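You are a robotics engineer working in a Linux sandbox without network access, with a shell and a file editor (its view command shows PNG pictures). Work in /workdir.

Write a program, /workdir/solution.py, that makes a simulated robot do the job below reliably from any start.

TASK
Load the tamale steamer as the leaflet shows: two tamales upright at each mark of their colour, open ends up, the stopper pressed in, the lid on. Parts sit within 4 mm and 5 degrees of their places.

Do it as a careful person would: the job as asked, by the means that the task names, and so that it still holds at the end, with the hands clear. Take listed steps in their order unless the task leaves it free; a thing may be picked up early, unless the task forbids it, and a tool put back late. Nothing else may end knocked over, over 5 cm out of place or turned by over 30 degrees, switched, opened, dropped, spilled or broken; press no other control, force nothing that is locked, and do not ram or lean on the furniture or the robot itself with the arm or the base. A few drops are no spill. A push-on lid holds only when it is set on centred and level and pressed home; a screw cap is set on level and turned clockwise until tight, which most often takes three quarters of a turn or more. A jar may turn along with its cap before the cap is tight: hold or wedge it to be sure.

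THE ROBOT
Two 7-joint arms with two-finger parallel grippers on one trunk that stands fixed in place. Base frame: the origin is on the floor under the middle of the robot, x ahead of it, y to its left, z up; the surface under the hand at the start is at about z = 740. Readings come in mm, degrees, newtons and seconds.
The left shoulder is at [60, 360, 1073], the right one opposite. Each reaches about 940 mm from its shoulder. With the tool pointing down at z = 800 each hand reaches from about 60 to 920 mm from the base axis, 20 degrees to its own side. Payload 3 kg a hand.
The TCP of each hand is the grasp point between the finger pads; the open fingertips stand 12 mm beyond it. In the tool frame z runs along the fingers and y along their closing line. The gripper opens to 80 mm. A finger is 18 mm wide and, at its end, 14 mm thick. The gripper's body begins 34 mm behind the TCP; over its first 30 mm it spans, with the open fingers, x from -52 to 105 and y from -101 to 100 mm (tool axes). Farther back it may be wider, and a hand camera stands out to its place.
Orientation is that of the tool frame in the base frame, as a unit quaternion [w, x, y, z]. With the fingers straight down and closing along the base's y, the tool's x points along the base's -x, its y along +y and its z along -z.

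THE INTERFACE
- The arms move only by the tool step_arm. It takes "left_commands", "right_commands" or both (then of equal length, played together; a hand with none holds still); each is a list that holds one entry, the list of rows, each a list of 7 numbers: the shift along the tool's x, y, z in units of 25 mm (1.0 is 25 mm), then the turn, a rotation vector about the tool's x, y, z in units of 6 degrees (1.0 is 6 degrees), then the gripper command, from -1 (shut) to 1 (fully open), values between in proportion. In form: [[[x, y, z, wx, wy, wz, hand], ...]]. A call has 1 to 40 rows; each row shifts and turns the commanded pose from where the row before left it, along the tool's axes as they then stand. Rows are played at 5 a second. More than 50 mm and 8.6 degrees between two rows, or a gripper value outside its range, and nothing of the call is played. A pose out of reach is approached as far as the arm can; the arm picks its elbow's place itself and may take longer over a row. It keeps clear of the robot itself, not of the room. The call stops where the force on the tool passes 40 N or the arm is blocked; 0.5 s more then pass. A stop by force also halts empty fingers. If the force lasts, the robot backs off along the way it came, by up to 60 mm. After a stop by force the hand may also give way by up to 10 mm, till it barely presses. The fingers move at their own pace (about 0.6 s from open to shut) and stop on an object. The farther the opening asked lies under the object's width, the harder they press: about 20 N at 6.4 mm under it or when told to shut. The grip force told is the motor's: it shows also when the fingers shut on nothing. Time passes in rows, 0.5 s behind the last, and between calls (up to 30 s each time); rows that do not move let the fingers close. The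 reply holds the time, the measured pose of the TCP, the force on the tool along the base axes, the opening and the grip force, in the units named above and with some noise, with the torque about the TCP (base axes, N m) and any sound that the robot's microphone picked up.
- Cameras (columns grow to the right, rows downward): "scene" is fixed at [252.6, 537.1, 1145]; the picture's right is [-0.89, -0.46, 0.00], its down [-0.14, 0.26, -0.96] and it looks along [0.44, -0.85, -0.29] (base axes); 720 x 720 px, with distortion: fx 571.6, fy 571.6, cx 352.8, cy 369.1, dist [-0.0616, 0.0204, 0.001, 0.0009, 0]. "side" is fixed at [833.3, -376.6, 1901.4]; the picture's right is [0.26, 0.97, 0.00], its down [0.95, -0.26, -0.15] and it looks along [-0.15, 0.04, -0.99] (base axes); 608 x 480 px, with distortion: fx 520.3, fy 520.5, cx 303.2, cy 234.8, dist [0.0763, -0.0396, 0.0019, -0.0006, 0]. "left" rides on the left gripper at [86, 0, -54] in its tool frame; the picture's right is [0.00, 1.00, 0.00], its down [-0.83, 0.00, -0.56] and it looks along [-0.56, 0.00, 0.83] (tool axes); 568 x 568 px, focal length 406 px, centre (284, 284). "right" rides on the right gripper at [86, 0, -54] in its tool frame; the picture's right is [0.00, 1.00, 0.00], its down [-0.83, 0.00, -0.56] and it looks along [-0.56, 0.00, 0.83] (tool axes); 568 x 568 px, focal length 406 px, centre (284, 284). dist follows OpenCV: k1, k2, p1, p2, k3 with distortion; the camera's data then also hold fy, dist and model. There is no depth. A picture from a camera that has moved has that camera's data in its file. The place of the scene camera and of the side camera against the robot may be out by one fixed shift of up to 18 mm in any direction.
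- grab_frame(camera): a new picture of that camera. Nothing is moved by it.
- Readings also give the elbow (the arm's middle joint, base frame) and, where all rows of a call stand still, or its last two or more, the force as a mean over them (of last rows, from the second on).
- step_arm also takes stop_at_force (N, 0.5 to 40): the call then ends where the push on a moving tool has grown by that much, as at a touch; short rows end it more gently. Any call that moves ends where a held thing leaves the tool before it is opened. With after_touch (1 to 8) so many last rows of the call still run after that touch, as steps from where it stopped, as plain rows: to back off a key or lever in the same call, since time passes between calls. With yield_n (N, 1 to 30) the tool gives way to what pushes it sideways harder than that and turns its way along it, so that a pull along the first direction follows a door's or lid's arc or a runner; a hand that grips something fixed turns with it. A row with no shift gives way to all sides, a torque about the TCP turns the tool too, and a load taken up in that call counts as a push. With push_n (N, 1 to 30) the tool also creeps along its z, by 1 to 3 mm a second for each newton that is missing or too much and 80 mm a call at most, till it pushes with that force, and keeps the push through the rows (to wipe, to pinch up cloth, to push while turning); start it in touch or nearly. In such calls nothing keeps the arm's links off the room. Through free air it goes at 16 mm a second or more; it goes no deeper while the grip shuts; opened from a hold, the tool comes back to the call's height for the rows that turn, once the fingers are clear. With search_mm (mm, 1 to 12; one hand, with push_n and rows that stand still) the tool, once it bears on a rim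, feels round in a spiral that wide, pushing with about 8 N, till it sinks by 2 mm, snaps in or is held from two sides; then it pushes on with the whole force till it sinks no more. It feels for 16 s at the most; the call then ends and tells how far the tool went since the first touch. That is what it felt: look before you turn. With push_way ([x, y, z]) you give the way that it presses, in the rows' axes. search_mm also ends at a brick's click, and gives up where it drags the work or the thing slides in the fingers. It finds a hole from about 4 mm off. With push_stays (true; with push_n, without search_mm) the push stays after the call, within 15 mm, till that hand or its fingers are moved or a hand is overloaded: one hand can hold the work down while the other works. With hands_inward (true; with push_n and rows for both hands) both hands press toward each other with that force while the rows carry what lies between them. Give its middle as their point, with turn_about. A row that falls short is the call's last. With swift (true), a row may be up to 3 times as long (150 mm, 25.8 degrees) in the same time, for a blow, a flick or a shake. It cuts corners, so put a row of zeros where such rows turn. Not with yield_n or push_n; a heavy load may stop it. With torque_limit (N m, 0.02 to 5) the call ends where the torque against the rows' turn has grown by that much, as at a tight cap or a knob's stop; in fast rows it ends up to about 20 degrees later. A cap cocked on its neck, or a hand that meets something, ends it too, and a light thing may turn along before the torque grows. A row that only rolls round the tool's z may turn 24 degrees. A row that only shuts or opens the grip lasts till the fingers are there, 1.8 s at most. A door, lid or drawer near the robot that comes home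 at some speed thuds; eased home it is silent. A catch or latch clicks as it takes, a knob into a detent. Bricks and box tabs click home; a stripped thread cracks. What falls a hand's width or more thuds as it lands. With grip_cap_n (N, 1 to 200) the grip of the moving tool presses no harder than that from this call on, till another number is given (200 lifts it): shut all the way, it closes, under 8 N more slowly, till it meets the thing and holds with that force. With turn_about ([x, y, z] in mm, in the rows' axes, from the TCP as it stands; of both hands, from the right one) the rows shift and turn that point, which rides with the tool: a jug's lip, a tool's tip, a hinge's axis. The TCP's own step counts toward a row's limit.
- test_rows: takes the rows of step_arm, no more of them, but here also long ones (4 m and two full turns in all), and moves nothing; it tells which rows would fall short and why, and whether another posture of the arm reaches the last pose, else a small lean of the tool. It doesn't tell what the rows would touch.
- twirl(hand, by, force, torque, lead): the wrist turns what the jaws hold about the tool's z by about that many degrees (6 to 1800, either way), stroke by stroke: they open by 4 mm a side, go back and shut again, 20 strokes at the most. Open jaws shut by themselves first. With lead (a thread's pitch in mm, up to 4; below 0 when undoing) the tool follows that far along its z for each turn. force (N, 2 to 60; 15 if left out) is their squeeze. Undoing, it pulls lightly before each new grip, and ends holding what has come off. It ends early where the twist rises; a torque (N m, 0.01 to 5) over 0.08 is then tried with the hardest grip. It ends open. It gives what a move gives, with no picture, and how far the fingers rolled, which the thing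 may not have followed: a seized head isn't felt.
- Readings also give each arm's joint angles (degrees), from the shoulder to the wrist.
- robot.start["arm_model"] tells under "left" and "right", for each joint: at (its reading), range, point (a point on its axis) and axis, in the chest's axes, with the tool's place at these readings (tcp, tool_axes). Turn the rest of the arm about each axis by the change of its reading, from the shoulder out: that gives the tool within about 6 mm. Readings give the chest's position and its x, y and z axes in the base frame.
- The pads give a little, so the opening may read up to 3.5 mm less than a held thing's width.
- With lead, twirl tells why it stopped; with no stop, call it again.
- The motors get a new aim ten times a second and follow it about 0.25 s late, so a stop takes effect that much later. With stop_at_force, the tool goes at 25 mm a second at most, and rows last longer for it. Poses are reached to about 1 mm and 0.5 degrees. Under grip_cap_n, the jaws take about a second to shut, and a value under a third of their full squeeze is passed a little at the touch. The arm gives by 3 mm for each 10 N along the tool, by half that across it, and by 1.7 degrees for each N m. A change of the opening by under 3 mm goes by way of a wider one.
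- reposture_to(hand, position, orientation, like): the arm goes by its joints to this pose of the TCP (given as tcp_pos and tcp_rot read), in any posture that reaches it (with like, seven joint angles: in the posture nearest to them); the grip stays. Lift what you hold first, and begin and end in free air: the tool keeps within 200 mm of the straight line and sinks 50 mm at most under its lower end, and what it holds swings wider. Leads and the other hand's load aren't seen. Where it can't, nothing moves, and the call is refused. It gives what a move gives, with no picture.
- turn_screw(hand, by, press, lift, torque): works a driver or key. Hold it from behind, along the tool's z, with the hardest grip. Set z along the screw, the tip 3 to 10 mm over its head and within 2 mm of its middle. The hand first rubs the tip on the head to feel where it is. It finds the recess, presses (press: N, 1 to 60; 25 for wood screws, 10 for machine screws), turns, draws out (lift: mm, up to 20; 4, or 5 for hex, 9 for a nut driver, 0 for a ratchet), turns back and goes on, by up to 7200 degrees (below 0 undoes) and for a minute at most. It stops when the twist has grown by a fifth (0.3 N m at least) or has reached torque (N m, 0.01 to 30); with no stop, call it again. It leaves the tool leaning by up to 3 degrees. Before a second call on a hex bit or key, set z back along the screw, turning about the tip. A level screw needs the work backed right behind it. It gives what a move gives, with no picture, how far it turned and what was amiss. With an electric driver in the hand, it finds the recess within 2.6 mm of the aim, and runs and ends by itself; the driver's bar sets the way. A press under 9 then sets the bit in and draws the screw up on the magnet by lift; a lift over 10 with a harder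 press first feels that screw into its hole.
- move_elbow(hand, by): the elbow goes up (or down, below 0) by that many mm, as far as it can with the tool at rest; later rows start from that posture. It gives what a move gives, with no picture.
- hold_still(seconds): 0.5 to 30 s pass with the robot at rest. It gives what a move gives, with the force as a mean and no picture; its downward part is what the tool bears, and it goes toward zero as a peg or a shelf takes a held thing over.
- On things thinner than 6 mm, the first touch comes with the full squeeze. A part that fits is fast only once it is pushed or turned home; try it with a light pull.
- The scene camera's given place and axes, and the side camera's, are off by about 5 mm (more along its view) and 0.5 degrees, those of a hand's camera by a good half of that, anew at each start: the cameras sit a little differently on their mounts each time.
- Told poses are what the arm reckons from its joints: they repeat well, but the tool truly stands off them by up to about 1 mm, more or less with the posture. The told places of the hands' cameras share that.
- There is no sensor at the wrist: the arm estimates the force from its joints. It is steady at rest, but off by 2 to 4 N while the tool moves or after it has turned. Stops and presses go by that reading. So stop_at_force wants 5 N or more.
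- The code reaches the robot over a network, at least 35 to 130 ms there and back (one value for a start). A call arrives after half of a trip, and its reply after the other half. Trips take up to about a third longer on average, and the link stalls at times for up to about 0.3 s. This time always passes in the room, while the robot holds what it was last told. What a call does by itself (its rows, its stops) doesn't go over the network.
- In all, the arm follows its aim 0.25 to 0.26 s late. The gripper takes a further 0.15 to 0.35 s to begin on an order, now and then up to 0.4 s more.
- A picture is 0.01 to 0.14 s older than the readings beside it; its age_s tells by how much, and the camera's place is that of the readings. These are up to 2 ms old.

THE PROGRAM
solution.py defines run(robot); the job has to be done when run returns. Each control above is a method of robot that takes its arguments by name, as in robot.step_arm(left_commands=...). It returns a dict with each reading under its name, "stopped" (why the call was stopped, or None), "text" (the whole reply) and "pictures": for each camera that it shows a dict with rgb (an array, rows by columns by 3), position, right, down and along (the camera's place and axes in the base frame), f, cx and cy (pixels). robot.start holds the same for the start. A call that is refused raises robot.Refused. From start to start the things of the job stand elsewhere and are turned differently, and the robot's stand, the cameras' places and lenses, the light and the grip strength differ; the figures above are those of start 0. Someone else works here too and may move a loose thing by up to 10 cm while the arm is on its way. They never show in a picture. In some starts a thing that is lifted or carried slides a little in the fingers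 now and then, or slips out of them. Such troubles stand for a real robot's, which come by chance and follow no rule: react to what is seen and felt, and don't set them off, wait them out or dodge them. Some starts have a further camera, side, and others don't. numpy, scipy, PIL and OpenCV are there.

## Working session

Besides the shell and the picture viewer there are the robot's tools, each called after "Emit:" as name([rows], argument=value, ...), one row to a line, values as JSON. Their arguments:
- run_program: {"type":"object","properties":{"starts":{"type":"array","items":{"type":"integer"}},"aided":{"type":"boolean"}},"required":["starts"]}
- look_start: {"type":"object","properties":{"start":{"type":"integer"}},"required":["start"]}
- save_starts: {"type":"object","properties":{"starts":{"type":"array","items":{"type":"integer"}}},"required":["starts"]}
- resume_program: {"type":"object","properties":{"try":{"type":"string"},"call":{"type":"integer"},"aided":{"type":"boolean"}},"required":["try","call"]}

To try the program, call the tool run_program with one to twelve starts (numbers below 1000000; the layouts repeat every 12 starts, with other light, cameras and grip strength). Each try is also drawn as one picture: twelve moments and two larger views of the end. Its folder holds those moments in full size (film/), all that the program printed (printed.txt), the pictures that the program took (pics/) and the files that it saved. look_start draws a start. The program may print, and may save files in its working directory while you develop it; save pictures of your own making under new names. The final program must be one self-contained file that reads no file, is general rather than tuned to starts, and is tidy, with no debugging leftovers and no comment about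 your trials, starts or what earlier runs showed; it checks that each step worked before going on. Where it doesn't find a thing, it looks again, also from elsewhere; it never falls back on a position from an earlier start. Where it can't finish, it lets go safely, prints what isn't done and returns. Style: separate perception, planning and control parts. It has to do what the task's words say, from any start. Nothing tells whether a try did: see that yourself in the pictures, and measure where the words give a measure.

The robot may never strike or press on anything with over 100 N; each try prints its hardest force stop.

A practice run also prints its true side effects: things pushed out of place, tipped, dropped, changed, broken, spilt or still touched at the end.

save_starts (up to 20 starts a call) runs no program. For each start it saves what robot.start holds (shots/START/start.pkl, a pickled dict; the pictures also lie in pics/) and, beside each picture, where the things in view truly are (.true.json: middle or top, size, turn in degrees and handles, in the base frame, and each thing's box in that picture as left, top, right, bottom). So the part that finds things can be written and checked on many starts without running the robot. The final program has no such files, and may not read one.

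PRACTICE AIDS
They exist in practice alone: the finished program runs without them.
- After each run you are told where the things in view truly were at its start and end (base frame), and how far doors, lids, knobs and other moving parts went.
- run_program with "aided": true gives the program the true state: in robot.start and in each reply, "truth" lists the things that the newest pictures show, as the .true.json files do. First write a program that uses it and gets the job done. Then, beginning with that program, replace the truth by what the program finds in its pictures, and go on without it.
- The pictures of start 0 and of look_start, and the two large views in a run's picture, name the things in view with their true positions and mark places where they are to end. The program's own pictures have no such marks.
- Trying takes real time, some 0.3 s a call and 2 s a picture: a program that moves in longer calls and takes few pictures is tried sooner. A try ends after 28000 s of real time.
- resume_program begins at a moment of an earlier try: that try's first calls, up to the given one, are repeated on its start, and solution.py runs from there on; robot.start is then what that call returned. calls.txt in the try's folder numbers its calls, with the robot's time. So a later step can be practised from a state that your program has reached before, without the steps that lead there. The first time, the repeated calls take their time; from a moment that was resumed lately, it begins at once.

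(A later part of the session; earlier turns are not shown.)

```bash
cd /workdir; cat src/50_plan.py src/60_control.py
```

```text
# ======================================================================================
# Planning
# ======================================================================================

OTHER = {"left": "right", "right": "left"}
HOME = {"left": Pose((420, 380, 1100), DOWN), "right": Pose((420, -400, 1100), DOWN)}
SEARCH_POSES = {
    "left": [Pose((620, 290, 1050), tool_axes(-70)), Pose((600, 60, 1060), tool_axes(-10)),
             Pose((430, 200, 1100), DOWN), Pose((720, 180, 1060), tool_axes(-120))],
    "right": [Pose((560, -580, 1080), DOWN), Pose((640, -250, 1100), DOWN),
              Pose((430, -150, 1100), DOWN), Pose((420, -520, 1100), tool_axes(0, -10)),
              Pose((700, -20, 1060), tool_axes(20)), Pose((760, -440, 1060), tool_axes(40))]}
# Places on the table where a part may be set down to be gripped anew, the handiest first.
STAGING = sorted((vec(x, y, TABLE) for x in (440, 500, 560) for y in range(-300, 101, 80)),
                 key=lambda spot: apart(spot, (500, -70)))

# Where a divider changes hands and where the right hand takes it: one that the left hand holds
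# by its end, and one that it has picked up flat.
DIVIDER_END_GRIP = Pose((-78, 0, 26), tool_axes(0, 28))
END_HANDOVER = upright(vec(590, -10, 940), -50), Pose((16, 0, 37), tool_axes(180))
FLAT_HANDOVER = upright(vec(580, -20, 930), -10).turned(X * 50), Pose((-74, 0, 37), tool_axes(0))
PLATE_WIDTHS = (0.5, 3)

# widths: the finger gaps that show a hold; probe: how much lower the tips feel for the table.
Grasp = namedtuple("Grasp", "hand opening widths probe", defaults=(0,))
# One way onward for a part: a hand, its possible grasps, and the tilt at which to set the part
# down again, or READY if it can then be loaded.
Move = namedtuple("Move", "side grasps tilt")
READY, AS_HELD = "ready", "as held"


class Thing:
    """A part on the table, in a hand or in the pot; pose is None while it isn't found."""

    def __init__(self, part):
        self.part, self.pose = part, None
        self.seat, self.seated, self.troubles = part and SEATS.get(part.name), False, 0

    @property
    def skin(self):
        """Points on its surface, in its own frame."""
        rings = [ring(solid.half[0], side * solid.half[2], 24) + solid.centre
                 for solid in self.part.solids if solid.round for side in (-1, 1)]
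        return np.vstack(rings or [piece.corners for piece in self.part.shape[-1:]])

    def distances(self, points, hollow=False):
        """Signed distance of each point from it."""
        local, nearest = self.pose.inverse().apply(points), np.inf
        for solid in self.part.solids:
            beyond = abs(local - solid.centre) - solid.half
            if solid.round:
                radius = np.hypot(*(local - solid.centre)[:, :2].T)
                within = solid.bore - radius if hollow and solid.bore else -np.inf
                beyond = np.stack([np.maximum(radius - solid.half[0], within), beyond[:, 2]], 1)
            nearest = np.minimum(nearest, np.linalg.norm(np.maximum(beyond, 0), axis=1)
                                 + np.minimum(beyond.max(1), 0))
        return nearest


class Scene:
    """The steamer's parts in the leaflet's order, and what else stands on the table."""

    def __init__(self):
        self.parts = list(map(Thing, [STOPPER, RACK, WIDE_DIVIDER, NARROW_DIVIDER,
                                      *[GREEN_TAMALE] * 4, *[CORN_TAMALE] * 4, LID]))
        self.stopper, self.rack, self.wide, self.narrow, *self.tamales, self.lid = self.parts
        self.pot, self.holder, self.leaflet, self.tray = map(Thing, (POT, HOLDER, LEAFLET, None))
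        self.things = [self.pot, self.holder, self.leaflet, self.tray, *self.parts]

    def twins(self, thing):
        return [other for other in self.parts if other.part is thing.part and other is not thing]

    def seat_of(self, thing):
        return self.pot.pose * thing.seat

    def over_pot(self, pose, margin=0.0):
        return bool(self.pot.pose and pose and apart(pose.p, self.pot.pose.p) < POT_BORE + margin)

    def distances(self, points, ignore=None, hollow=False):
        """Distance of each point from the nearest thing; unless hollow, the pot counts as full."""
        found = [thing.distances(points, hollow) for thing in self.things
                 if thing.pose and thing is not ignore and (hollow or not thing.seated)]
        return np.min(found + [np.full(len(points), np.inf)], axis=0)

    def distances_from_steamer(self, points):
        return np.min([t.distances(points, True) for t in self.things if t.seated or t is self.pot], axis=0)

    def next_part(self):
        """What the leaflet asks for next; of equal parts, one that is begun or else the handiest."""
        waiting = [thing for thing in self.parts if not thing.seated]
        return min((thing for thing in waiting if thing.part is waiting[0].part), default=None,
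                   key=lambda thing: (thing.troubles // 4, thing.seat is None,
                                      apart(thing.pose.p, STAGING[0]) if thing.pose else np.inf))


def hand_yaw(hand):
    return wrap(bearing(hand.R[:, 1]) - 90)


class ArmModel:
    """One arm's kinematics, to tell which poses it reaches with joint travel to spare."""

    def __init__(self, start, side):
        model = start["arm_model"][side]
        chest = Pose(start["chest position"], np.transpose(start["chest axes"]))
        self.points = chest.apply(model["point"])
        self.axes = np.array([unit(chest.R @ axis) for axis in model["axis"]])
        self.tool = chest * Pose(model["tcp"], np.transpose(model["tool_axes"]))
        self.angles = vec(*model["at"])
        self.low, self.high = np.transpose(model["range"]) + vec(5, -5)[:, None]
        self.low[2:4], self.high[2:4] = (-45, 36), (45, 158)
        self.shoulder = self.points[0]

    def forward(self, angles):
        motion, points, axes = Pose(np.zeros(3)), [], []
        turns = turn(self.axes * (angles - self.angles)[:, None])
        for point, axis, R in zip(self.points, self.axes, turns):
            points.append(motion.apply(point))
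            axes.append(motion.R @ axis)
            motion = motion * Pose(point - R @ point, R)
        return motion * self.tool, np.array(points), np.array(axes)

    def yaw_in_range(self, hand):
        """The hand's yaw, counted so that it lies within the last joint's travel."""
        sense = -np.sign(self.axes[6] @ self.tool.R[:, 2])
        middle = bearing(hand.p - self.shoulder) + sense * (self.low[6] + self.high[6]) / 2
        return middle + wrap(hand_yaw(hand) - middle)

    def solve(self, hand):
        """Elbow-up joint angles and joint positions for a hand pose, or None."""
        azimuth = bearing(hand.p - self.shoulder)
        roll = (azimuth - self.yaw_in_range(hand)) * np.sign(self.axes[6] @ self.tool.R[:, 2])
        angles = vec(azimuth * np.sign(self.axes[0, 2]), 15, 0, 120, 0, 45, roll)
        for _ in range(25):
            tool, points, axes = self.forward(angles)
            error = np.concatenate([(hand.p - tool.p) / 300, np.radians(turn_vector(hand.R @ tool.R.T))])
            if norm(error) < 0.003:
                return angles, points
            slopes = np.hstack([np.cross(axes, tool.p - points) / 300, axes])
            step = np.degrees(slopes @ np.linalg.solve(slopes.T @ slopes + 0.002 * np.eye(6), error))
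            angles = np.clip(angles + step / max(1, abs(step).max() / 25), self.low, self.high)
        return None


class Planner:
    """Chooses hand poses and routes for one arm among the known things."""

    def __init__(self, model, scene, other_home):
        self.model, self.scene, self.other_home = model, scene, other_home
        self.failed = []

    def room(self, hand, gap, thing=None, grip=None):
        """Clearance of the hand from all but this thing; with a grip, of the held thing too."""
        points = hand.apply(np.vstack([PALM, *on_both_fingers(FINGER, gap)]))
        if points[:, 2].min() < TABLE + 1.5:
            return -np.inf
        if grip:
            points = np.vstack([points, (hand * grip).apply(thing.skin)])
        return self.scene.distances(points, thing).min()

    def room_from_above(self, hand, gap, thing):
        """Clearance from all but this thing on the way down to a pose; the fingers' counts threefold."""
        heights = vec(0, 15, 30, 45, 75)[:, None, None] * Z
        palm, fingers = ((hand.apply(points) + heights).reshape(-1, 3)
                         for points in (PALM, np.vstack(on_both_fingers(FINGER, gap))))
        if min(palm[:, 2].min(), fingers[:, 2].min()) < TABLE + 1.5:
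            return -np.inf
        return min(weight * self.scene.distances(points, thing, hollow=True).min()
                   for weight, points in ((1, palm), (3, fingers)))

    def reaches(self, hand):
        """Whether the arm gets there with its wrist and forearm in free air."""
        solution = self.model.solve(hand)
        if solution is None:
            return False
        elbow, wrist, last = solution[1][[3, 5, 6]]
        spine = np.vstack([np.linspace(elbow, wrist, 6), np.linspace(last, hand.apply(Z * -130), 3)])
        return (min(self.scene.distances(spine).min(), spine[:, 2].min() - TABLE) > 62
                and min(apart(point, self.other_home) for point in spine) > 215)

    def usable(self, hands, rooms, least, ample):
        """Indices of the usable hand poses: those with ample room in their order, then tighter ones."""
        rooms = np.minimum(rooms, ample)
        return (index for index in np.argsort(-rooms, kind="stable")
                if rooms[index] >= least and self.reaches(hands[index]))

    def viewpoint(self, thing, target, distance, yaws):
        """A hand pose that shows the target from nearly overhead, if it can with nothing between."""
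        pitches = (12, 0, 25) if self.scene.over_pot(thing.pose) else (0, 15, 30)
        for margin, pitch, farther, yaw in product((20, -np.inf), pitches, (0, 90), yaws):
            hand = aim_camera(target, distance + farther, tool_axes(yaw, pitch), 8)
            sight = np.linspace(target, hand.apply(CAMERA), 16)[5:]
            if (self.scene.distances(sight, thing, hollow=True).min() > margin
                    and self.room(hand, 80) > 20 and self.reaches(hand)):
                return hand
        return None

    def grasp(self, thing, candidates, least=3):
        """The best of these grasps, leaving out those that have failed twice."""
        fresh = [grasp for grasp in candidates
                 if sum(alike(grasp.hand, failed, 4, 8) for failed in self.failed) < 2]
        rooms = [self.room_from_above(grasp.hand, grasp.opening, thing) for grasp in fresh]
        return next((fresh[i] for i in self.usable([g.hand for g in fresh], rooms, least, 12)), None)

    def resting_places(self, thing, grip, tilt, yaws):
        """Hand poses that rest the held thing on free spots, its axis at the given tilt."""
        hands = []
        for spot, yaw in product(STAGING, yaws):
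            R = tool_axes(yaw) if tilt is AS_HELD else attitude(grip, tilt, yaw)
            lowest = (Pose(np.zeros(3), R) * grip).apply(thing.skin)[:, 2].min()
            hands.append(Pose(at_height(spot - R @ grip.p, TABLE + max(-lowest, 14)), R))
        rooms = [self.room(hand, 80, thing, grip) for hand in hands]
        return (hands[i] for i in self.usable(hands, rooms, 15, 45))

    def line(self, start, goal):
        """Poses along a straight line, turning the way that the wrist can."""
        yaws = [self.model.yaw_in_range(hand) for hand in (start, goal)]
        first, last = (turn(Z * -yaw) @ hand.R for yaw, hand in zip(yaws, (start, goal)))
        lean = turn_vector(first.T @ last)
        count = max(norm(goal.p - start.p) / 38, np.hypot(yaws[1] - yaws[0], norm(lean)) / 7.5)
        return [Pose(start.p + (goal.p - start.p) * t,
                     turn(Z * np.interp(t, (0, 1), yaws)) @ first @ turn(lean * t))
                for t in np.linspace(0, 1, int(count) + 2)[1:]]

    def route(self, start, goal, gap, thing=None, grip=None):
        """The lowest clear way: straight, round the robot's side of the pot, or over things."""
        margin = min(25, *(self.room(hand, gap, thing, grip) - 2 for hand in (start, goal)))
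        for height in np.arange(min(start.p[2], goal.p[2]), 1130, 35):
            up, over = (hand.at_height(max(hand.p[2], height)) for hand in (start, goal))
            direct = self.line(up, over)
            middle = direct[len(direct) // 2]
            front = middle + X * min(0, 500 - middle.p[0])
            for way in (direct, self.line(up, front) + self.line(front, over)):
                if all(self.room(hand, gap, thing, grip) >= margin for hand in way):
                    return [up, *way, goal]
        up, over = start.at_height(1130), goal.at_height(1130)
        return [up, *self.line(up, over), goal]


def aim_camera(target, distance, R, above=0.0):
    """Hand pose with the target at this distance, that many degrees above the picture's middle."""
    sight = turn(Y * (above - 34.3)) @ Z
    return Pose(target - R @ (CAMERA + sight * distance), R)


def attitude(grip, tilt, yaw):
    """Hand orientation at this yaw that brings a held thing's axis to the given tilt."""
    axis = DOWN @ grip.R[:, 2]
    forward = np.degrees(np.arctan2(axis[0], axis[2]))
    return tool_axes(yaw, min((wrap(forward - side * tilt) for side in (1, -1)), key=abs))


def around(yaw, step=20):
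    """All headings, those nearest to yaw first."""
    return [yaw + offset for offset in sorted(range(-180, 180, step), key=abs)]


def resting_yaws(side, grip, tilt):
    """Hand yaws at which to set a thing down so that the next grasp comes easily."""
    if side == "left":
        return (-60, -40, -80, -110, -20)
    if tilt == 90:
        backward = 180 * ((DOWN @ grip.R[:, 2])[0] < 0)
        return [along + backward for along in (60, 40, 80, 20, 100, 0)]
    return (155, 135, 115, 95, 60, 20)


def viewing_yaws(thing):
    """Hand yaws for two close looks at a thing, the second near that of its grasp."""
    pose = thing.pose
    if thing.part.kind == "divider" and pose.tilt < 55:
        return wrap(pose.yaw, 180) + vec(80, 35) * (1 if thing.part is WIDE_DIVIDER else -1)
    if thing.part.kind != "tamale":
        return -25, 45
    return (bearing(pose.R[:, 2]) if nearest_rest(pose) == 90 else pose.yaw) + vec(-80, 0)


def nearest_rest(pose):
    """The tilt of a part that stands, lies or stands on its head, whichever it is nearest to."""
    return 0 if pose.tilt < 35 else 90 if pose.tilt < 145 else 180


def grasps_at(point, yaws, pitches, opening, widths, probe=0):
    return [Grasp(Pose(point, tool_axes(yaw, pitch)), opening, widths, probe)
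            for pitch, yaw in product(pitches, yaws)]


def square_to(pose, grasps):
    """Grasps that were laid out for an upright part, leaning as this part does."""
    lean = turn(unit(np.cross(Z, pose.R[:, 2])) * pose.tilt)
    return [grasp._replace(hand=Pose(grasp.hand.p, lean @ grasp.hand.R)) for grasp in grasps]


def tamale_moves(thing):
    """A tamale is laid in the open, stood up by a leaning hand, then taken by its open end."""
    pose, narrow, either = thing.pose, (27, 34), (27, 46)
    along = bearing(pose.R[:, 2])
    if nearest_rest(pose) == 0:
        yaws = (pose.yaw, pose.yaw + 180)
        for opening in (52, 35):
            yield Move("right", square_to(pose, grasps_at(pose.apply(Z * 50), yaws, (0,), opening, narrow)), READY)
        yield Move("right", square_to(pose, grasps_at(pose.apply(Z * 42), around(pose.yaw, 30), (0,), 62, either)), 0)
    elif nearest_rest(pose) == 180:
        yield Move("right", grasps_at(pose.apply(Z * -10), around(pose.yaw, 90), (50,), 62, either), 90)
        yield Move("right", grasps_at(pose.apply(Z * -42), around(pose.yaw, 30), (0,), 62, either), 180)
    else:
        if abs(pose.tilt - 90) < 4 and min(apart(pose.p, spot) for spot in STAGING) < 50:
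            yield Move("right", grasps_at(pose.apply(Z * 10) + Z * 2, (along,), (-40,), 60, either), 0)
        for opening in (54, 47):
            choices = product((0, 18, -18, 36, -36), (0, 14, -14, 28, -28, 40, -40, 48, -48))
            yield Move("right", [grasp for pitch, shift in choices for grasp in grasps_at(
                pose.apply(Z * shift) + Z * 7, (along, along + 180), (pitch,), opening, either)], 90)


def stopper_moves(thing):
    """The hand must lean to bring the stopper between filler and pot."""
    pose, cap, plug = thing.pose, (23, 29), (17, 29)
    if nearest_rest(pose) == 0:
        yield Move("right", grasps_at(pose.p + Z * 11, around(40), (35,), 46, cap), READY)
        yield Move("right", grasps_at(pose.p + Z * 11, around(40), (0, 18), 42, cap), 0)
    elif nearest_rest(pose) == 180:
        yield Move("right", grasps_at(pose.p + Z * 12, around(60), (36,), 46, plug), 96)
        yield Move("right", grasps_at(pose.p + Z * 11, around(40), (0, 18), 42, plug), 180)
    else:
        point, along = pose.apply(Z * 8) + Z * 3, bearing(pose.R[:, 2])
        yield Move("right", grasps_at(point, (along,), (-46,), 46, cap), READY)
        yield Move("right", grasps_at(point, (along, along + 180), (0, 18, -18), 42, cap), 90)


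def disc_moves(thing):
    """The right hand takes the rack or the lid by its knob; the left brings it within reach."""
    pose = thing.pose
    height, opening, widths = (57, 46, (12, 18)) if thing.part is RACK else (46, 56, (27, 35))
    for side, yaw, pitches, tilt in (("right", 45, (0,), READY), ("left", -25, (30, 15), 0)):
        grasps = grasps_at(pose.apply(Z * height), around(yaw), pitches, opening, widths)
        yield Move(side, square_to(pose, grasps), tilt)


def divider_moves(thing):
    """A standing divider is taken by its end, a flat one between its notch and its top edge."""
    pose = thing.pose
    if pose.tilt < 55:
        for end in sorted((pose, pose.turned(Z * 180)), key=lambda end: -end.R[0, 0]):
            yield Move("left", [Grasp(end * DIVIDER_END_GRIP, 24, PLATE_WIDTHS)], READY)
        yield Move("right", [Grasp(pose * Pose((x, 0, z), tool_axes(yaw)), 24, PLATE_WIDTHS)
                             for z, x, yaw in product((37, 48), (16, 60, -60), (0, 180))], READY)
    elif abs(pose.R[2, 1]) > 0.85:
        face = Pose(pose.apply(Z * 14.5), pose.R).turned(X * -90 * np.sign(pose.R[2, 1]))
        grasps = [Grasp(face * Pose(Z * 14, tool_axes(yaw)), 62, (47, 53), 6) for yaw in (0, 180)]
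        yield from (Move("left", grasps, READY), Move("right", grasps, AS_HELD))


MOVES = {"stopper": stopper_moves, "disc": disc_moves, "divider": divider_moves, "tamale": tamale_moves}


def choose_move(planners, thing):
    """The best move and grasp for a thing; failing any with room, one that brushes its neighbours."""
    for least, move in product((3, -9), MOVES[thing.part.kind](thing)):
        grasp = planners[move.side].grasp(thing, move.grasps, least)
        if grasp:
            return move, grasp
    return None, None


def pressing_grasps(thing, way):
    """Poses from which shut fingertips feel for the top of a thing, to draw it this way."""
    column = thing.pose.p + way * 76 * (thing.part.kind == "disc") + np.outer(np.arange(80, -40, -1), Z)
    top = column[np.argmax(thing.distances(column) < 0.5)]
    yaws = [bearing(-way) + swing for swing in (0, -15, 15, -35, 35, -90, 90)]
    return grasps_at(top + Z * 28, yaws, (30, 38, 15, 0, 48), 0, None, probe=24)


def choose_drag(planners, scene, thing):
    """The hand, its pose and the shortest shift that frees a thing; else a shift into the open."""
    start, skin = thing.pose, thing.pose.apply(thing.skin)
    least = min(8, scene.distances(skin, thing).min() - 1)
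    ways = [heading(yaw) for yaw in around(bearing(STAGING[0] - start.p), 10)]
    shifts = [way * length for length, way in product((18, 35, 60, 100), ways)
              if all(scene.distances(skin + way * length * t, thing).min() >= least for t in (0.2, 0.5, 1))]

    def frees(shift):
        thing.pose = start + shift * 0.6
        free = any(planners[move.side].grasp(thing, move.grasps[:3]) for move in MOVES[thing.part.kind](thing))
        thing.pose = start
        return free

    for shift in chain(filter(frees, shifts), sorted(shifts, key=lambda shift: -shift @ ways[0])):
        for side, planner in planners.items():
            grasp = planner.grasp(thing, pressing_grasps(thing, unit(shift)))
            if grasp:
                return side, grasp, shift
    return None, None, None


def seating_pose(seat, grip, yaw):
    """Hand pose at about this yaw that holds a gripped part upright with its origin at the seat."""
    return upright(seat, yaw - hand_yaw(grip.inverse())) * grip.inverse()


def tamale_seats(diagonals):
    """The two places at each of these marks, in the pot's frame."""
    return [upright(np.zeros(3), diagonal) * Pose(TAMALE_SEAT * vec(1, side, 1))
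            for diagonal in diagonals for side in (1, -1)]


def with_finger_room(seat):
    """A tamale's place, shifted slightly away from its neighbour's."""
    return seat * Pose(Y * 1.3 * np.sign(seat.p @ seat.R[:, 1]))


# ======================================================================================
# Control
# ======================================================================================


class Trouble(Exception):
    """A step didn't go as planned."""


class FellShort(Trouble):
    """The arm couldn't follow to the pose that was asked."""


class Arm:
    """Moves one hand, keeps track of what it holds and takes its pictures."""

    def __init__(self, robot, side, readings, scene):
        self.robot, self.side, self.readings = robot, side, readings
        self.planner = Planner(ArmModel(robot.start, side), scene, HOME[OTHER[side]].p)
        self.opening, self.thing, self.grip, self.grip_gap = 80.0, None, None, 0.0
        picture = robot.start["pictures"][side]
        on_hand = self.pose.inverse() * camera_pose(picture)
        self.camera = Camera(on_hand, table_tint([picture]), np.zeros(6))
        view = View(picture, self.camera, self.pose.p, self.gap)
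        fit([view], [], view.hand, np.zeros(6), 30, calibrate=True)
        self.camera = self.camera._replace(mount=view.mount)

    def reading(self, name):
        return self.readings[f"{self.side}_{name}"]

    @property
    def pose(self):
        w, *xyz = self.reading("tcp_rot")
        return Pose(self.reading("tcp_pos"), Rotation.from_quat([*xyz, w]).as_matrix())

    @property
    def gap(self):
        return self.reading("finger_gap")

    def note(self, reply):
        """Takes in a reply; tells whether the call ended at a touch."""
        before = self.pose
        self.readings.update(reply)
        stopped = reply["stopped"] or ""
        if self.thing:
            self.thing.pose = self.pose * self.grip
            if "left the tool" in stopped or self.gap < 0.4 * self.grip_gap:
                back = before.p - self.pose.p
                self.thing.pose += unit(back) * min(norm(back) / 2, 60)
                self.thing = self.grip = None
                raise Trouble(f"it slipped out of the {self.side} hand")
        if stopped and "as was asked" not in stopped:
            raise Trouble(f"the {self.side} arm was stopped: {stopped}")
        return bool(stopped)

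    def play(self, steps, **options):
        """Plays steps (shift and turn in the tool's axes); tells whether a touch ended them."""
        rows = [[*map(float, step / vec(25, 25, 25, 6, 6, 6)), self.opening / 40 - 1] for step in steps]
        return any(self.note(self.robot.step_arm(**{f"{self.side}_commands": [rows[i:i + 40]]}, **options))
                   for i in range(0, len(rows), 40))

    def move(self, *way, stride=40.0, rest=0, **options):
        """Goes through these poses, at most stride mm a row; tells whether a touch stopped it."""
        here, steps = self.pose, []
        for goal in way:
            change = here.inverse() * goal
            swing = turn_vector(change.R)
            count = int(np.ceil(max(norm(change.p) / stride, norm(swing) / 8) - 1e-6))
            steps += [np.concatenate([turn(-swing * i / count) @ change.p, swing]) / count
                      for i in range(count)]
            here = goal
        if self.play(steps + [np.zeros(6)] * rest, **options):
            return True
        if not alike(self.pose, here, 8, 4):
            raise FellShort(f"the {self.side} hand fell short of its aim")
        return False

    def settle(self, goal):
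        """Trims away what is left of the distance to a pose."""
        for _ in range(4):
            if alike(self.pose, goal, 0.6, 0.35):
                break
            miss = self.pose.inverse() * goal
            self.play([0.6 * np.concatenate([miss.p, turn_vector(miss.R)]), np.zeros(6)])

    def travel(self, goal, rest=0):
        """Goes to a pose by a clear route, untwisting the arm if that stops it on the way."""
        def follow_route():
            gap = max(self.gap, self.opening)
            self.move(*self.planner.route(self.pose, goal, gap, self.thing, self.grip), rest=rest)

        try:
            follow_route()
        except FellShort:
            if not self.twisted():
                raise
            self.untwist()
            follow_route()

    def feel(self, goal, force, stride=5.0):
        """Goes toward a pose until something resists; returns the distance that is left."""
        with suppress(FellShort):
            if not self.move(goal, stride=stride, rest=1, stop_at_force=force):
                return 0.0
        return norm(goal.p - self.pose.p)

    def rise(self, by, stride=40.0):
        self.move(self.pose + Z * by, stride=stride)

    def withdraw(self, back, up):
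        behind = self.pose * Pose(Z * -back)
        self.move(behind, behind + Z * up, stride=25)

    def set_jaws(self, opening):
        self.opening = min(opening, 80.0)
        self.play([np.zeros(6)])

    def close_on(self, thing, widths):
        """Grips a thing and checks by the finger gap that it is between the pads."""
        self.set_jaws(0)
        if not widths[0] <= self.gap <= widths[1]:
            raise Trouble(f"the fingers closed to {self.gap:.0f} mm, not on the {thing.part.name}")
        grip = self.pose.inverse() * thing.pose
        self.thing, self.grip, self.grip_gap = thing, grip, self.gap

    def release(self, clearance):
        self.thing = self.grip = None
        self.set_jaws(self.gap + clearance)

    def look(self, goal=None):
        """A picture from the given pose, or from where the hand rests."""
        if goal:
            self.opening = self.opening if self.thing else 80.0
            self.travel(goal, rest=2)
        picture = self.robot.grab_frame(camera=self.side)["pictures"][self.side]
        return View(picture, self.camera, self.pose.p, self.gap)

    def park(self):
        """Takes the empty hand out of the way."""
        if self.thing is None and norm(self.pose.p - HOME[self.side].p) > 20:
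            self.travel(HOME[self.side])
        if self.twisted():
            self.untwist()

    def twisted(self):
        """Whether the elbow has swung aside or the wrist has flipped over."""
        angles = self.reading("joint angles")
        return abs(angles[2]) > 45 or abs(angles[4]) > 110

    def untwist(self):
        """Brings the elbow up and the wrist back, in free air high over the table."""
        clear = self.pose.at_height(max(self.pose.p[2], 1080))
        with suppress(FellShort):
            self.move(clear)
        solution = self.planner.model.solve(clear) or self.planner.model.solve(HOME[self.side])
        x, y, z, w = map(float, Rotation.from_matrix(clear.R).as_quat())
        self.note(self.robot.reposture_to(hand=self.side, position=clear.p.tolist(),
                                          orientation=[w, x, y, z], like=solution[0].tolist()))
```

```bash
cd /workdir; cat src/70_job.py
```

```text
# ======================================================================================
# Looking
# ======================================================================================

SURE = {"stopper": 0.75, "disc": 0.7, "tamale": 0.66, "divider": 0.66}
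VIEW_DISTANCE = {"stopper": 200, "disc": 310, "tamale": 220, "divider": 270}
# How a held part may shift and turn between the pads, in the hand's axes.
SLIDE, SLIDE_ALONG = vec(5, 1, 5, 1, 6, 1), vec(0, 0, 5, 0, 0, 0)

# How a seated part is looked for, how much of its outline must show, and how high it may seem.
Check = namedtuple("Check", "spread reach support height")
CHECKS = {"stopper": Check(vec(3, 3, 5, 0, 0, 0), 14, 0.5, 4), "disc": Check(vec(5, 5, 8, 5, 5, 0), 10, 0.55, 11),
          "divider": Check(vec(3, 3, 3, 0, 0, 3), 6, 0.55, 4), "tamale": Check(vec(5, 5, 0, 0, 0, 6), 9, 0.6, 4)}


class Lookout:
    """Points the hand cameras at the things and keeps their poses up to date."""

    def __init__(self, scene, arms):
        self.scene, self.arms, self.pot = scene, arms, scene.pot
        self.marks = {}

    def look(self, side, hand, for_loose_parts=False):
        self.arms[OTHER[side]].park()
        view = self.arms[side].look(hand)
        if for_loose_parts and self.pot.pose:
            view.hide_behind(self.scene.distances_from_steamer)
        return view

    def survey(self):
        scene = self.scene
        self.find_dividers()
        views = [self.look("right", hand) for hand in SEARCH_POSES["right"][:3]]
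        self.pot.pose = find_pot(views[1]) or self.search(self.pot)
        scene.tray.part, scene.tray.pose = find_tray(views[0]) or (None, None)
        scene.leaflet.pose = scene.tray.pose and leaflet_behind(scene.tray)
        for thing in scene.tamales:
            thing.pose = self.pick_out(thing, views[0])
        for thing in (scene.stopper, scene.rack, scene.lid):
            thing.pose = self.pick_out(thing, views[2]) or self.pick_out(thing, views[1])
        self.calibrate()

    def find_dividers(self):
        wide, narrow = self.scene.wide, self.scene.narrow
        self.arms["left"].park()
        for hand in SEARCH_POSES["left"]:
            view = self.look("left", hand)
            for thing in (narrow, wide):
                thing.pose = thing.pose or self.pick_out(thing, view)
            if narrow.pose and wide.pose:
                middle = at_height((narrow.pose.p + wide.pose.p) / 2, TABLE)
                self.scene.holder.pose = upright(middle, narrow.pose.yaw)
                return

    def calibrate(self):
        """Views of the empty pot from several sides fix its place and the right camera's mount."""
        above = at_height(self.pot.pose.p, 1025)
        views = [self.look("right", Pose(above - heading(yaw) * back, tool_axes(yaw)))
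                 for yaw, back in ((160, 20), (80, 20), (0, 50))]
        found = fit(views, POT.shape + POT_FILLER + POT_FLOOR, self.pot.pose,
                    vec(30, 30, 2, 0, 0, 30), 12, calibrate=True)
        if found.support < 0.6:
            raise Trouble("the pot's outline doesn't match the pictures")
        right = self.arms["right"]
        self.pot.pose, right.camera = found.pose, right.camera._replace(mount=views[0].mount)
        self.marks = dict(zip((GREEN_TAMALE.name, CORN_TAMALE.name), read_marks(views, found.pose)))

    def pick_out(self, thing, view):
        """The thing's pose in a picture, leaving aside others of its kind that are known."""
        if thing is self.pot:
            return find_pot(view, thing.pose)
        if thing.part.name not in view.finds:
            view.finds[thing.part.name] = find_all(thing.part, view, SURE[thing.part.kind])
        twins = [twin.pose.p for twin in self.scene.twins(thing) if twin.pose]
        poses = [pose for _, pose in view.finds[thing.part.name]
                 if all(apart(pose.p, twin) > 25 for twin in twins)]
        if thing.pose and twins:
            poses.sort(key=lambda pose: apart(pose.p, thing.pose.p))
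        return poses[0] if poses else None


    def search(self, thing):
        """Looks over the table for a thing, beginning where it was last seen."""
        for side in sorted(self.arms, reverse=thing.part.kind != "divider"):
            hands = SEARCH_POSES[side]
            for hand in sorted(hands, key=lambda h: apart(h.p, thing.pose.p)) if thing.pose else hands:
                found = self.pick_out(thing, self.look(side, hand, thing is not self.pot))
                if found:
                    return found
        raise Trouble(f"the {thing.part.name} is nowhere to be seen")

    def search_round(self, thing):
        """Looks from three sides round the place where a part was last seen; it may lie askew."""
        views = []
        for yaw in (60, -20, 140):
            views.append(self.close_view(thing, around(yaw, 20), 100))
            self.follow_neighbours(thing, views[-1], 220)
            if found := self.pick_out(thing, views[-1]):
                return found
        score, pose = self.make_out_askew(thing, views, 200)
        return pose if score > SURE[thing.part.kind] - 0.1 else None

    def make_out_askew(self, thing, views, radius):
        distances = partial(self.scene.distances, ignore=thing, hollow=True)
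        finds = [refine(thing.part, views, guess, spread=ANY_POSE)
                 for guess in guess_any_pose(thing.part, views, thing.pose.p, radius, distances)]
        if thing.part.top and self.scene.over_pot(thing.pose, radius):
            finds.append(find_in_pot(thing.part, views, self.pot.pose, distances))
        return surest(find for find in finds if distances(find[1].p[None] + Z * 5)[0] > 0)

    def make_out(self, thing, views, pose):
        """Confidence and pose of a part near a pose, leaving that level only for good reason."""
        deep = thing.part.top and self.scene.over_pot(pose) and pose.tilt < 40 and pose.p[2] < TABLE + 100
        part = as_seen_in_pot(thing.part) if deep else thing.part
        as_before = refine(part, views, pose)
        free = refine(part, views, as_before[1], 5, ANY_POSE)
        askew = abs(wrap(pose.tilt, 90)) > 2
        return free if len(views) > 1 and free[0] > as_before[0] + (0 if askew else 0.08) else as_before

    def close_view(self, thing, yaws, farther=0):
        """A picture of the place where a thing is thought to be, by a hand that gets there."""
        levels = (130, 190) if self.scene.over_pot(thing.pose, 15) else (15, 52)
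        target = at_height(thing.pose.p, TABLE + np.clip(thing.pose.p[2] - TABLE, *levels))
        for side in sorted(self.arms, reverse=thing.part.kind != "divider"):
            distance = VIEW_DISTANCE[thing.part.kind] + farther * (levels[0] < 100)
            if hand := self.arms[side].planner.viewpoint(thing, target, distance, yaws):
                return self.look(side, hand, True)
        raise Trouble("neither hand gets a view of it")

    def locate(self, thing):
        """Takes close looks at a part from two sides, following it if it has moved."""
        sure = SURE[thing.part.kind]
        for attempt in range(4):
            expected = thing.pose = thing.pose or self.search(thing)
            first, second = viewing_yaws(thing)
            view = self.close_view(thing, around(first, 30)[:7])
            score, pose = self.make_out(thing, [view], expected)
            pose = pose if score > sure - 0.15 * (attempt > 0) else self.pick_out(thing, view)
            thing.pose = pose or expected
            if pose and apart(pose.p, expected.p) > 40:
                continue
            if pose:
                yaws = [yaw for yaw in around(second, 30) if abs(wrap(yaw - hand_yaw(view.hand))) > 35]
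                views = [self.close_view(thing, yaws), view]
                score, pose = self.make_out(thing, views, pose)
                if score < sure:
                    score, pose = surest([(score, pose), self.make_out_askew(thing, views, 60)])
                if score > sure - 0.08:
                    thing.pose = pose
                    self.follow_neighbours(thing, views[0], 130)
                    return views
            thing.pose = self.search_round(thing) or self.search(thing)
        raise Trouble("it can't be made out")

    def follow_neighbours(self, thing, view, radius):
        """Updates the loose parts round a thing that aren't seen where they were."""
        for other in self.scene.parts:
            if other is thing or other.seated or not other.pose or apart(other.pose.p, thing.pose.p) > radius:
                continue
            there = fit([view], other.part.shape, other.pose, ON_SURFACE / 15, 4)
            if there.seen > 0.8 and there.support < 0.5:
                other.pose = self.pick_out(other, view) or other.pose

    def look_into_pot(self):
        """A picture from straight above the pot; follows the pot if it has shifted."""
        for _ in range(3):
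            view = self.look("right", aim_camera(self.pot.pose.p, 355, tool_axes(120, -30), 4.3))
            before, seen = self.pot.pose, find_pot(view, self.pot.pose)
            self.pot.pose = seen or self.search(self.pot)
            if seen and apart(seen.p, before.p) < 15:
                return view
        raise Trouble("the pot can't be made out")

    def confirm_pot(self, view, shape, support):
        """The pot's pose as this picture has it, which must agree with what is known."""
        found = fit([view], shape, self.pot.pose, vec(3, 3, 1, 0, 0, 0), 10)
        if found.support < support or norm(found.pose.p - self.pot.pose.p) > 5:
            raise Trouble("the pot isn't where it was")
        return found.pose

    def view_from_the_side(self):
        """The left camera's picture of what hangs over the pot, registered on the pot's rim."""
        target, right = self.pot.pose.p + Z * (POT_HEIGHT + 45), self.arms["right"]
        view = self.arms["left"].look(aim_camera(target, 340, tool_axes(-68, 44), 3))
        rim = fit([view], POT.shape, self.pot.pose, vec(5, 5, 5, 0, 0, 0), 10)
        if rim.support < 0.3 or norm(rim.pose.p - self.pot.pose.p) > 6:
            raise Trouble("the pot isn't where it was")
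        view.eye = view.eye + (self.pot.pose.p - rim.pose.p)
        view.hide_hand(right.pose, right.gap)
        return view

    def measure_grip(self, arm, views, least=0.45, spread=SLIDE):
        """Finds how the held thing really sits in the fingers."""
        found = max((fit(views, arm.thing.part.shape, arm.pose * arm.grip, spread, reach, arm.pose)
                     for reach in (8, 24)), key=lambda f: f.support)
        if found.support < least:
            raise Trouble(f"the {arm.thing.part.name} can't be made out in the hand")
        arm.thing.pose, arm.grip = found.pose, arm.pose.inverse() * found.pose

    def inspect(self, thing):
        """Looks whether a part is in its place, and the tamales before it still in theirs."""
        scene, seat = self.scene, self.scene.seat_of(thing)
        if thing is scene.stopper:
            view = self.look("right", seat * Pose((-45, 0, 56), tool_axes(0, 35)))
        elif thing is scene.lid:
            view = self.look("right", aim_camera(seat.p, 290, tool_axes(60), 8))
        else:
            view = self.look_into_pot()
        self.judge(thing, view)
        for other in scene.tamales if thing.seated and thing in scene.tamales else ():
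            if other.seated and other is not thing:
                self.judge(other, view)

    def judge(self, thing, view):
        seat, check = self.scene.seat_of(thing), CHECKS[thing.part.kind]
        found = fit([view], thing.part.top or thing.part.shape, seat, check.spread, check.reach)
        distance = 3.9 if thing.troubles or thing.seated else 3.3
        thing.seated = (found.support > check.support and found.pose.p[2] - seat.p[2] < check.height
                        and alike(found.pose.at_height(seat.p[2]), seat, distance, 4.5))
        if found.support > check.support:
            thing.pose = found.pose
        return found


# ======================================================================================
# The job
# ======================================================================================

ATTEMPTS = 8


class Job:
    """The leaflet's steps, each checked by sight and repeated if it went wrong."""

    def __init__(self, robot):
        self.mishaps, self.scene, readings = (Trouble, robot.Refused), Scene(), dict(robot.start)
        self.arms = {side: Arm(robot, side, readings, self.scene) for side in OTHER}
        self.left, self.right = self.arms["left"], self.arms["right"]
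        self.planners = {side: arm.planner for side, arm in self.arms.items()}
        self.lookout = Lookout(self.scene, self.arms)

    def survey(self):
        for _ in range(3):
            try:
                self.lookout.survey()
                return True
            except self.mishaps as trouble:
                print(f"Looking round: {trouble}.")
                self.make_safe()
        return False

    def load_all(self):
        while (thing := self.scene.next_part()) and thing.troubles < ATTEMPTS:
            try:
                self.load(thing)
            except self.mishaps as trouble:
                print(f"Loading the {thing.part.name}: {trouble}.")
                thing.troubles += 1
                self.make_safe(keep_divider=True)

    def load(self, thing):
        thing.seat = thing.seat or self.free_seat(thing)
        if thing.troubles and thing not in (self.left.thing, self.right.thing):
            if self.scene.over_pot(thing.pose, 130):
                self.lookout.inspect(thing)
                if thing.seated:
                    return
        if thing not in (self.left.thing, self.right.thing):
            self.take(thing)
        if self.left.thing:
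            self.hand_over()
        {"stopper": self.press_in, "tamale": self.stand_in_pot}.get(thing.part.kind, self.lower_into_pot)()
        self.lookout.inspect(thing)
        if not thing.seated:
            raise Trouble("it doesn't sit in its place")

    def free_seat(self, thing):
        taken = [twin.seat.p for twin in self.scene.twins(thing) if twin.seat]
        return next(seat for seat in tamale_seats(self.lookout.marks[thing.part.name])
                    if all(apart(seat.p, other) > 1 for other in taken))

    def make_safe(self, keep_divider=False):
        """Sets down what the hands hold and takes them clear."""
        for arm, _ in product((self.left, self.right), range(2)):
            with suppress(*self.mishaps):
                in_pot = self.scene.over_pot(arm.pose)
                if arm.thing is None and arm.opening == 0:
                    arm.release(4 if in_pot else 16)
                if arm.pose.p[2] < 1000:
                    arm.rise(1015 - arm.pose.p[2] if in_pot else 50, stride=12)
                if arm.thing and not (keep_divider and arm.thing.part.kind == "divider"):
                    self.set_down(arm, nearest_rest(arm.thing.pose))
                arm.park()

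    # ---- Getting a part into the hand --------------------------------------------------

    def take(self, thing):
        """Grips a part, setting it down and gripping anew until it is held ready for loading."""
        for _ in range(7):
            if self.right.twisted():
                self.right.park()
            self.lookout.locate(thing)
            move, grasp = choose_move(self.planners, thing)
            if move is None:
                self.drag(thing)
                continue
            self.pick(self.arms[move.side], thing, grasp)
            if move.tilt is READY:
                return
            self.set_down(self.arms[move.side], move.tilt)
        raise Trouble("it doesn't come to lie so that it can be loaded")

    def reach_down(self, arm, grasp):
        """Brings the fingers down to a grasp, feeling for anything in their way."""
        self.arms[OTHER[arm.side]].park()
        arm.opening = grasp.opening
        arm.travel(grasp.hand + Z * 45)
        if arm.feel(grasp.hand, 8) > 3:
            raise Trouble("the fingers met something on their way down")
        arm.settle(grasp.hand)
        if grasp.probe:
            arm.feel(grasp.hand - Z * grasp.probe, 6, stride=1)

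    def pick(self, arm, thing, grasp):
        arm.planner.failed.append(grasp.hand)
        self.reach_down(arm, grasp)
        arm.close_on(thing, grasp.widths)
        arm.planner.failed.clear()
        arm.rise(max(50, 1030 - arm.pose.p[2]) if self.scene.over_pot(thing.pose) else 50, stride=15)

    def set_down(self, arm, tilt):
        """Rests the held thing on a free spot of the table, its axis at the given tilt if it can."""
        tried = []
        for way in (tilt, 90, AS_HELD):
            for hand in arm.planner.resting_places(arm.thing, arm.grip, way, resting_yaws(arm.side, arm.grip, way)):
                if any(apart(hand.p, spot) < 70 for spot in tried):
                    continue
                arm.travel(hand + Z * 35)
                if arm.feel(hand + Z * 8, 7) < 5 or len(tried) == 2:
                    arm.feel(hand - Z * 8, 5, stride=2)
                    arm.release(12 if arm.thing.part.kind == "divider" else 30)
                    arm.withdraw(45, 45)
                    return
                tried.append(hand.p)
                arm.rise(50)
        raise Trouble("there is no room to set it down")

    def drag(self, thing):
        """Draws a thing that no hand can grip into the open, with shut fingertips on its top."""
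        side, grasp, shift = choose_drag(self.planners, self.scene, thing)
        if side is None or self.scene.over_pot(thing.pose):
            raise Trouble("it lies where no hand can grip it")
        arm = self.arms[side]
        self.reach_down(arm, grasp)
        stroke = np.concatenate([arm.pose.R.T @ unit(shift) * 4, np.zeros(3)])
        arm.play([np.zeros(6)] * 5 + [stroke] * round(norm(shift) / 4 + 1), push_n=8,
                 push_way=(-arm.pose.R[2]).tolist())
        arm.withdraw(35, 35)

    def hand_over(self):
        """The left hand presents a divider, and the right hand takes it by its top edge."""
        left, right, thing = self.left, self.right, self.left.thing
        left.grip = max((left.grip, left.grip.turned(Z * 180)), key=lambda grip: grip.R[2] @ (X - Y))
        by_its_end = left.gap < PLATE_WIDTHS[1]
        meeting, grip = END_HANDOVER if by_its_end else FLAT_HANDOVER
        left.travel(meeting * left.grip.inverse(), rest=2)
        if by_its_end:
            view = right.look(aim_camera(meeting.apply(X * 25), 280, tool_axes(meeting.yaw + 108, 20)))
            view.hide_hand(left.pose, left.gap)
            self.lookout.measure_grip(left, [view], 0.6)
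        hand, right.opening = thing.pose * grip, 30.0
        right.move(*right.planner.line(right.pose, hand * Pose((60, 0, -35))), hand * Pose(Z * -25))
        if right.feel(hand, 8) > 3:
            raise Trouble("the fingers met its edge")
        right.settle(hand)
        right.close_on(thing, PLATE_WIDTHS)
        left.release(30 if by_its_end else 14)
        left.withdraw(90, 10)

    # ---- Putting the held part in its place --------------------------------------------

    def press_in(self):
        """Sets the stopper into the filler and presses until it snaps home."""
        arm, pot = self.right, self.scene.pot.pose
        thing, outward = arm.thing, -pot.R[:, 0]
        hands = [seating_pose(pot.apply(thing.seat.p), arm.grip, pot.yaw + swing) for swing in (0, 15, -15, 28, -28)]
        hand = next((hand for hand in hands if arm.planner.model.solve(hand)), hands[0])
        arm.travel(hand + outward * 60 + Z * 45)
        arm.move(hand + outward * 8 + Z * 26, rest=2)
        view = arm.look()
        self.lookout.measure_grip(arm, [view], spread=SLIDE * vec(1, 1, 1, 0, 0, 0))
        seat = self.lookout.confirm_pot(view, POT_FILLER, 0.5).apply(thing.seat.p)
        hand = seating_pose(seat, arm.grip, hand_yaw(hand))
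        arm.move(hand + Z * 17, rest=1)
        arm.settle(hand + Z * 17)
        try:
            for force in (22, 30, 35):
                arm.feel(hand - Z * 15, force, stride=1.5)
                if "snap" in arm.readings["text"]:
                    break
                arm.settle(hand.at_height(arm.pose.p[2] + 1))
        finally:
            arm.release(14)
        arm.move(hand + outward * 45 + Z * 45)

    def lower_into_pot(self):
        """Lowers the rack, a divider or the lid as far as the hand can follow, and lets go."""
        arm, thing = self.right, self.right.thing
        seat, rim = self.scene.seat_of(thing), self.scene.pot.pose.p[2] + POT_HEIGHT
        yaw = seat.yaw + 55 * (thing.part.kind == "disc")
        above = Z * (rim + 22 - seat.p[2] - thing.skin[:, 2].min())
        for _ in range(3):
            arm.travel(seating_pose(seat.p, arm.grip, yaw) + above, rest=2)
            self.lookout.measure_grip(arm, [self.lookout.view_from_the_side(), arm.look()], 0.35)
            hand = seating_pose(seat.p, arm.grip, yaw)
            arm.move(hand + above - Z * 14, stride=8, rest=1)
            arm.settle(hand + above - Z * 14)
            if thing.part is LID:
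                short = arm.feel(hand - Z * 16, 18, stride=1.5) - 16
            else:
                short = arm.feel(hand + Z * (rim + 3.5 - hand.apply(PALM)[:, 2].min()), 7, stride=4)
            if short < 3:
                arm.release(14)
                arm.rise(30, stride=8)
                arm.rise(50)
                return
            arm.move(hand + above, stride=10)
        raise Trouble("it catches on the pot")

    def stand_in_pot(self):
        """Lowers a tamale at its mark until it stands on the rack."""
        arm = self.right
        seat = self.scene.pot.pose * with_finger_room(arm.thing.seat)
        yaw = 90 + wrap(seat.yaw - 90, 180)
        for _ in range(2):
            view = arm.look(seating_pose(seat.p, arm.grip, yaw) + Z * 145)
            self.lookout.measure_grip(arm, [view], 0.3, SLIDE_ALONG)
            self.lookout.confirm_pot(view.without(arm.thing.pose.apply(arm.thing.skin)), POT.shape, 0.4)
            hand = seating_pose(seat.p, arm.grip, yaw)
            arm.move(hand + Z * 114, stride=12, rest=1)
            arm.settle(hand + Z * 114)
            if arm.feel(hand + Z * 8, 7) < 2:
                break
            arm.move(hand + Z * 145, stride=10)
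        else:
            raise Trouble("something is in its way")
        arm.settle(hand + Z * 8)
        arm.feel(hand - Z * 5, 5, stride=1.5)
        arm.settle(hand.at_height(arm.pose.p[2] + 0.7))
        arm.release(3.6)
        arm.move(hand + Z * 34, stride=6)
        arm.rise(50)


def run(robot):
    job = Job(robot)
    if job.survey():
        job.load_all()
    job.make_safe()
    undone = [thing.part.name for thing in job.scene.parts if not thing.seated]
    print(f"Not in place: {', '.join(undone)}." if undone else "The steamer is loaded.")
```

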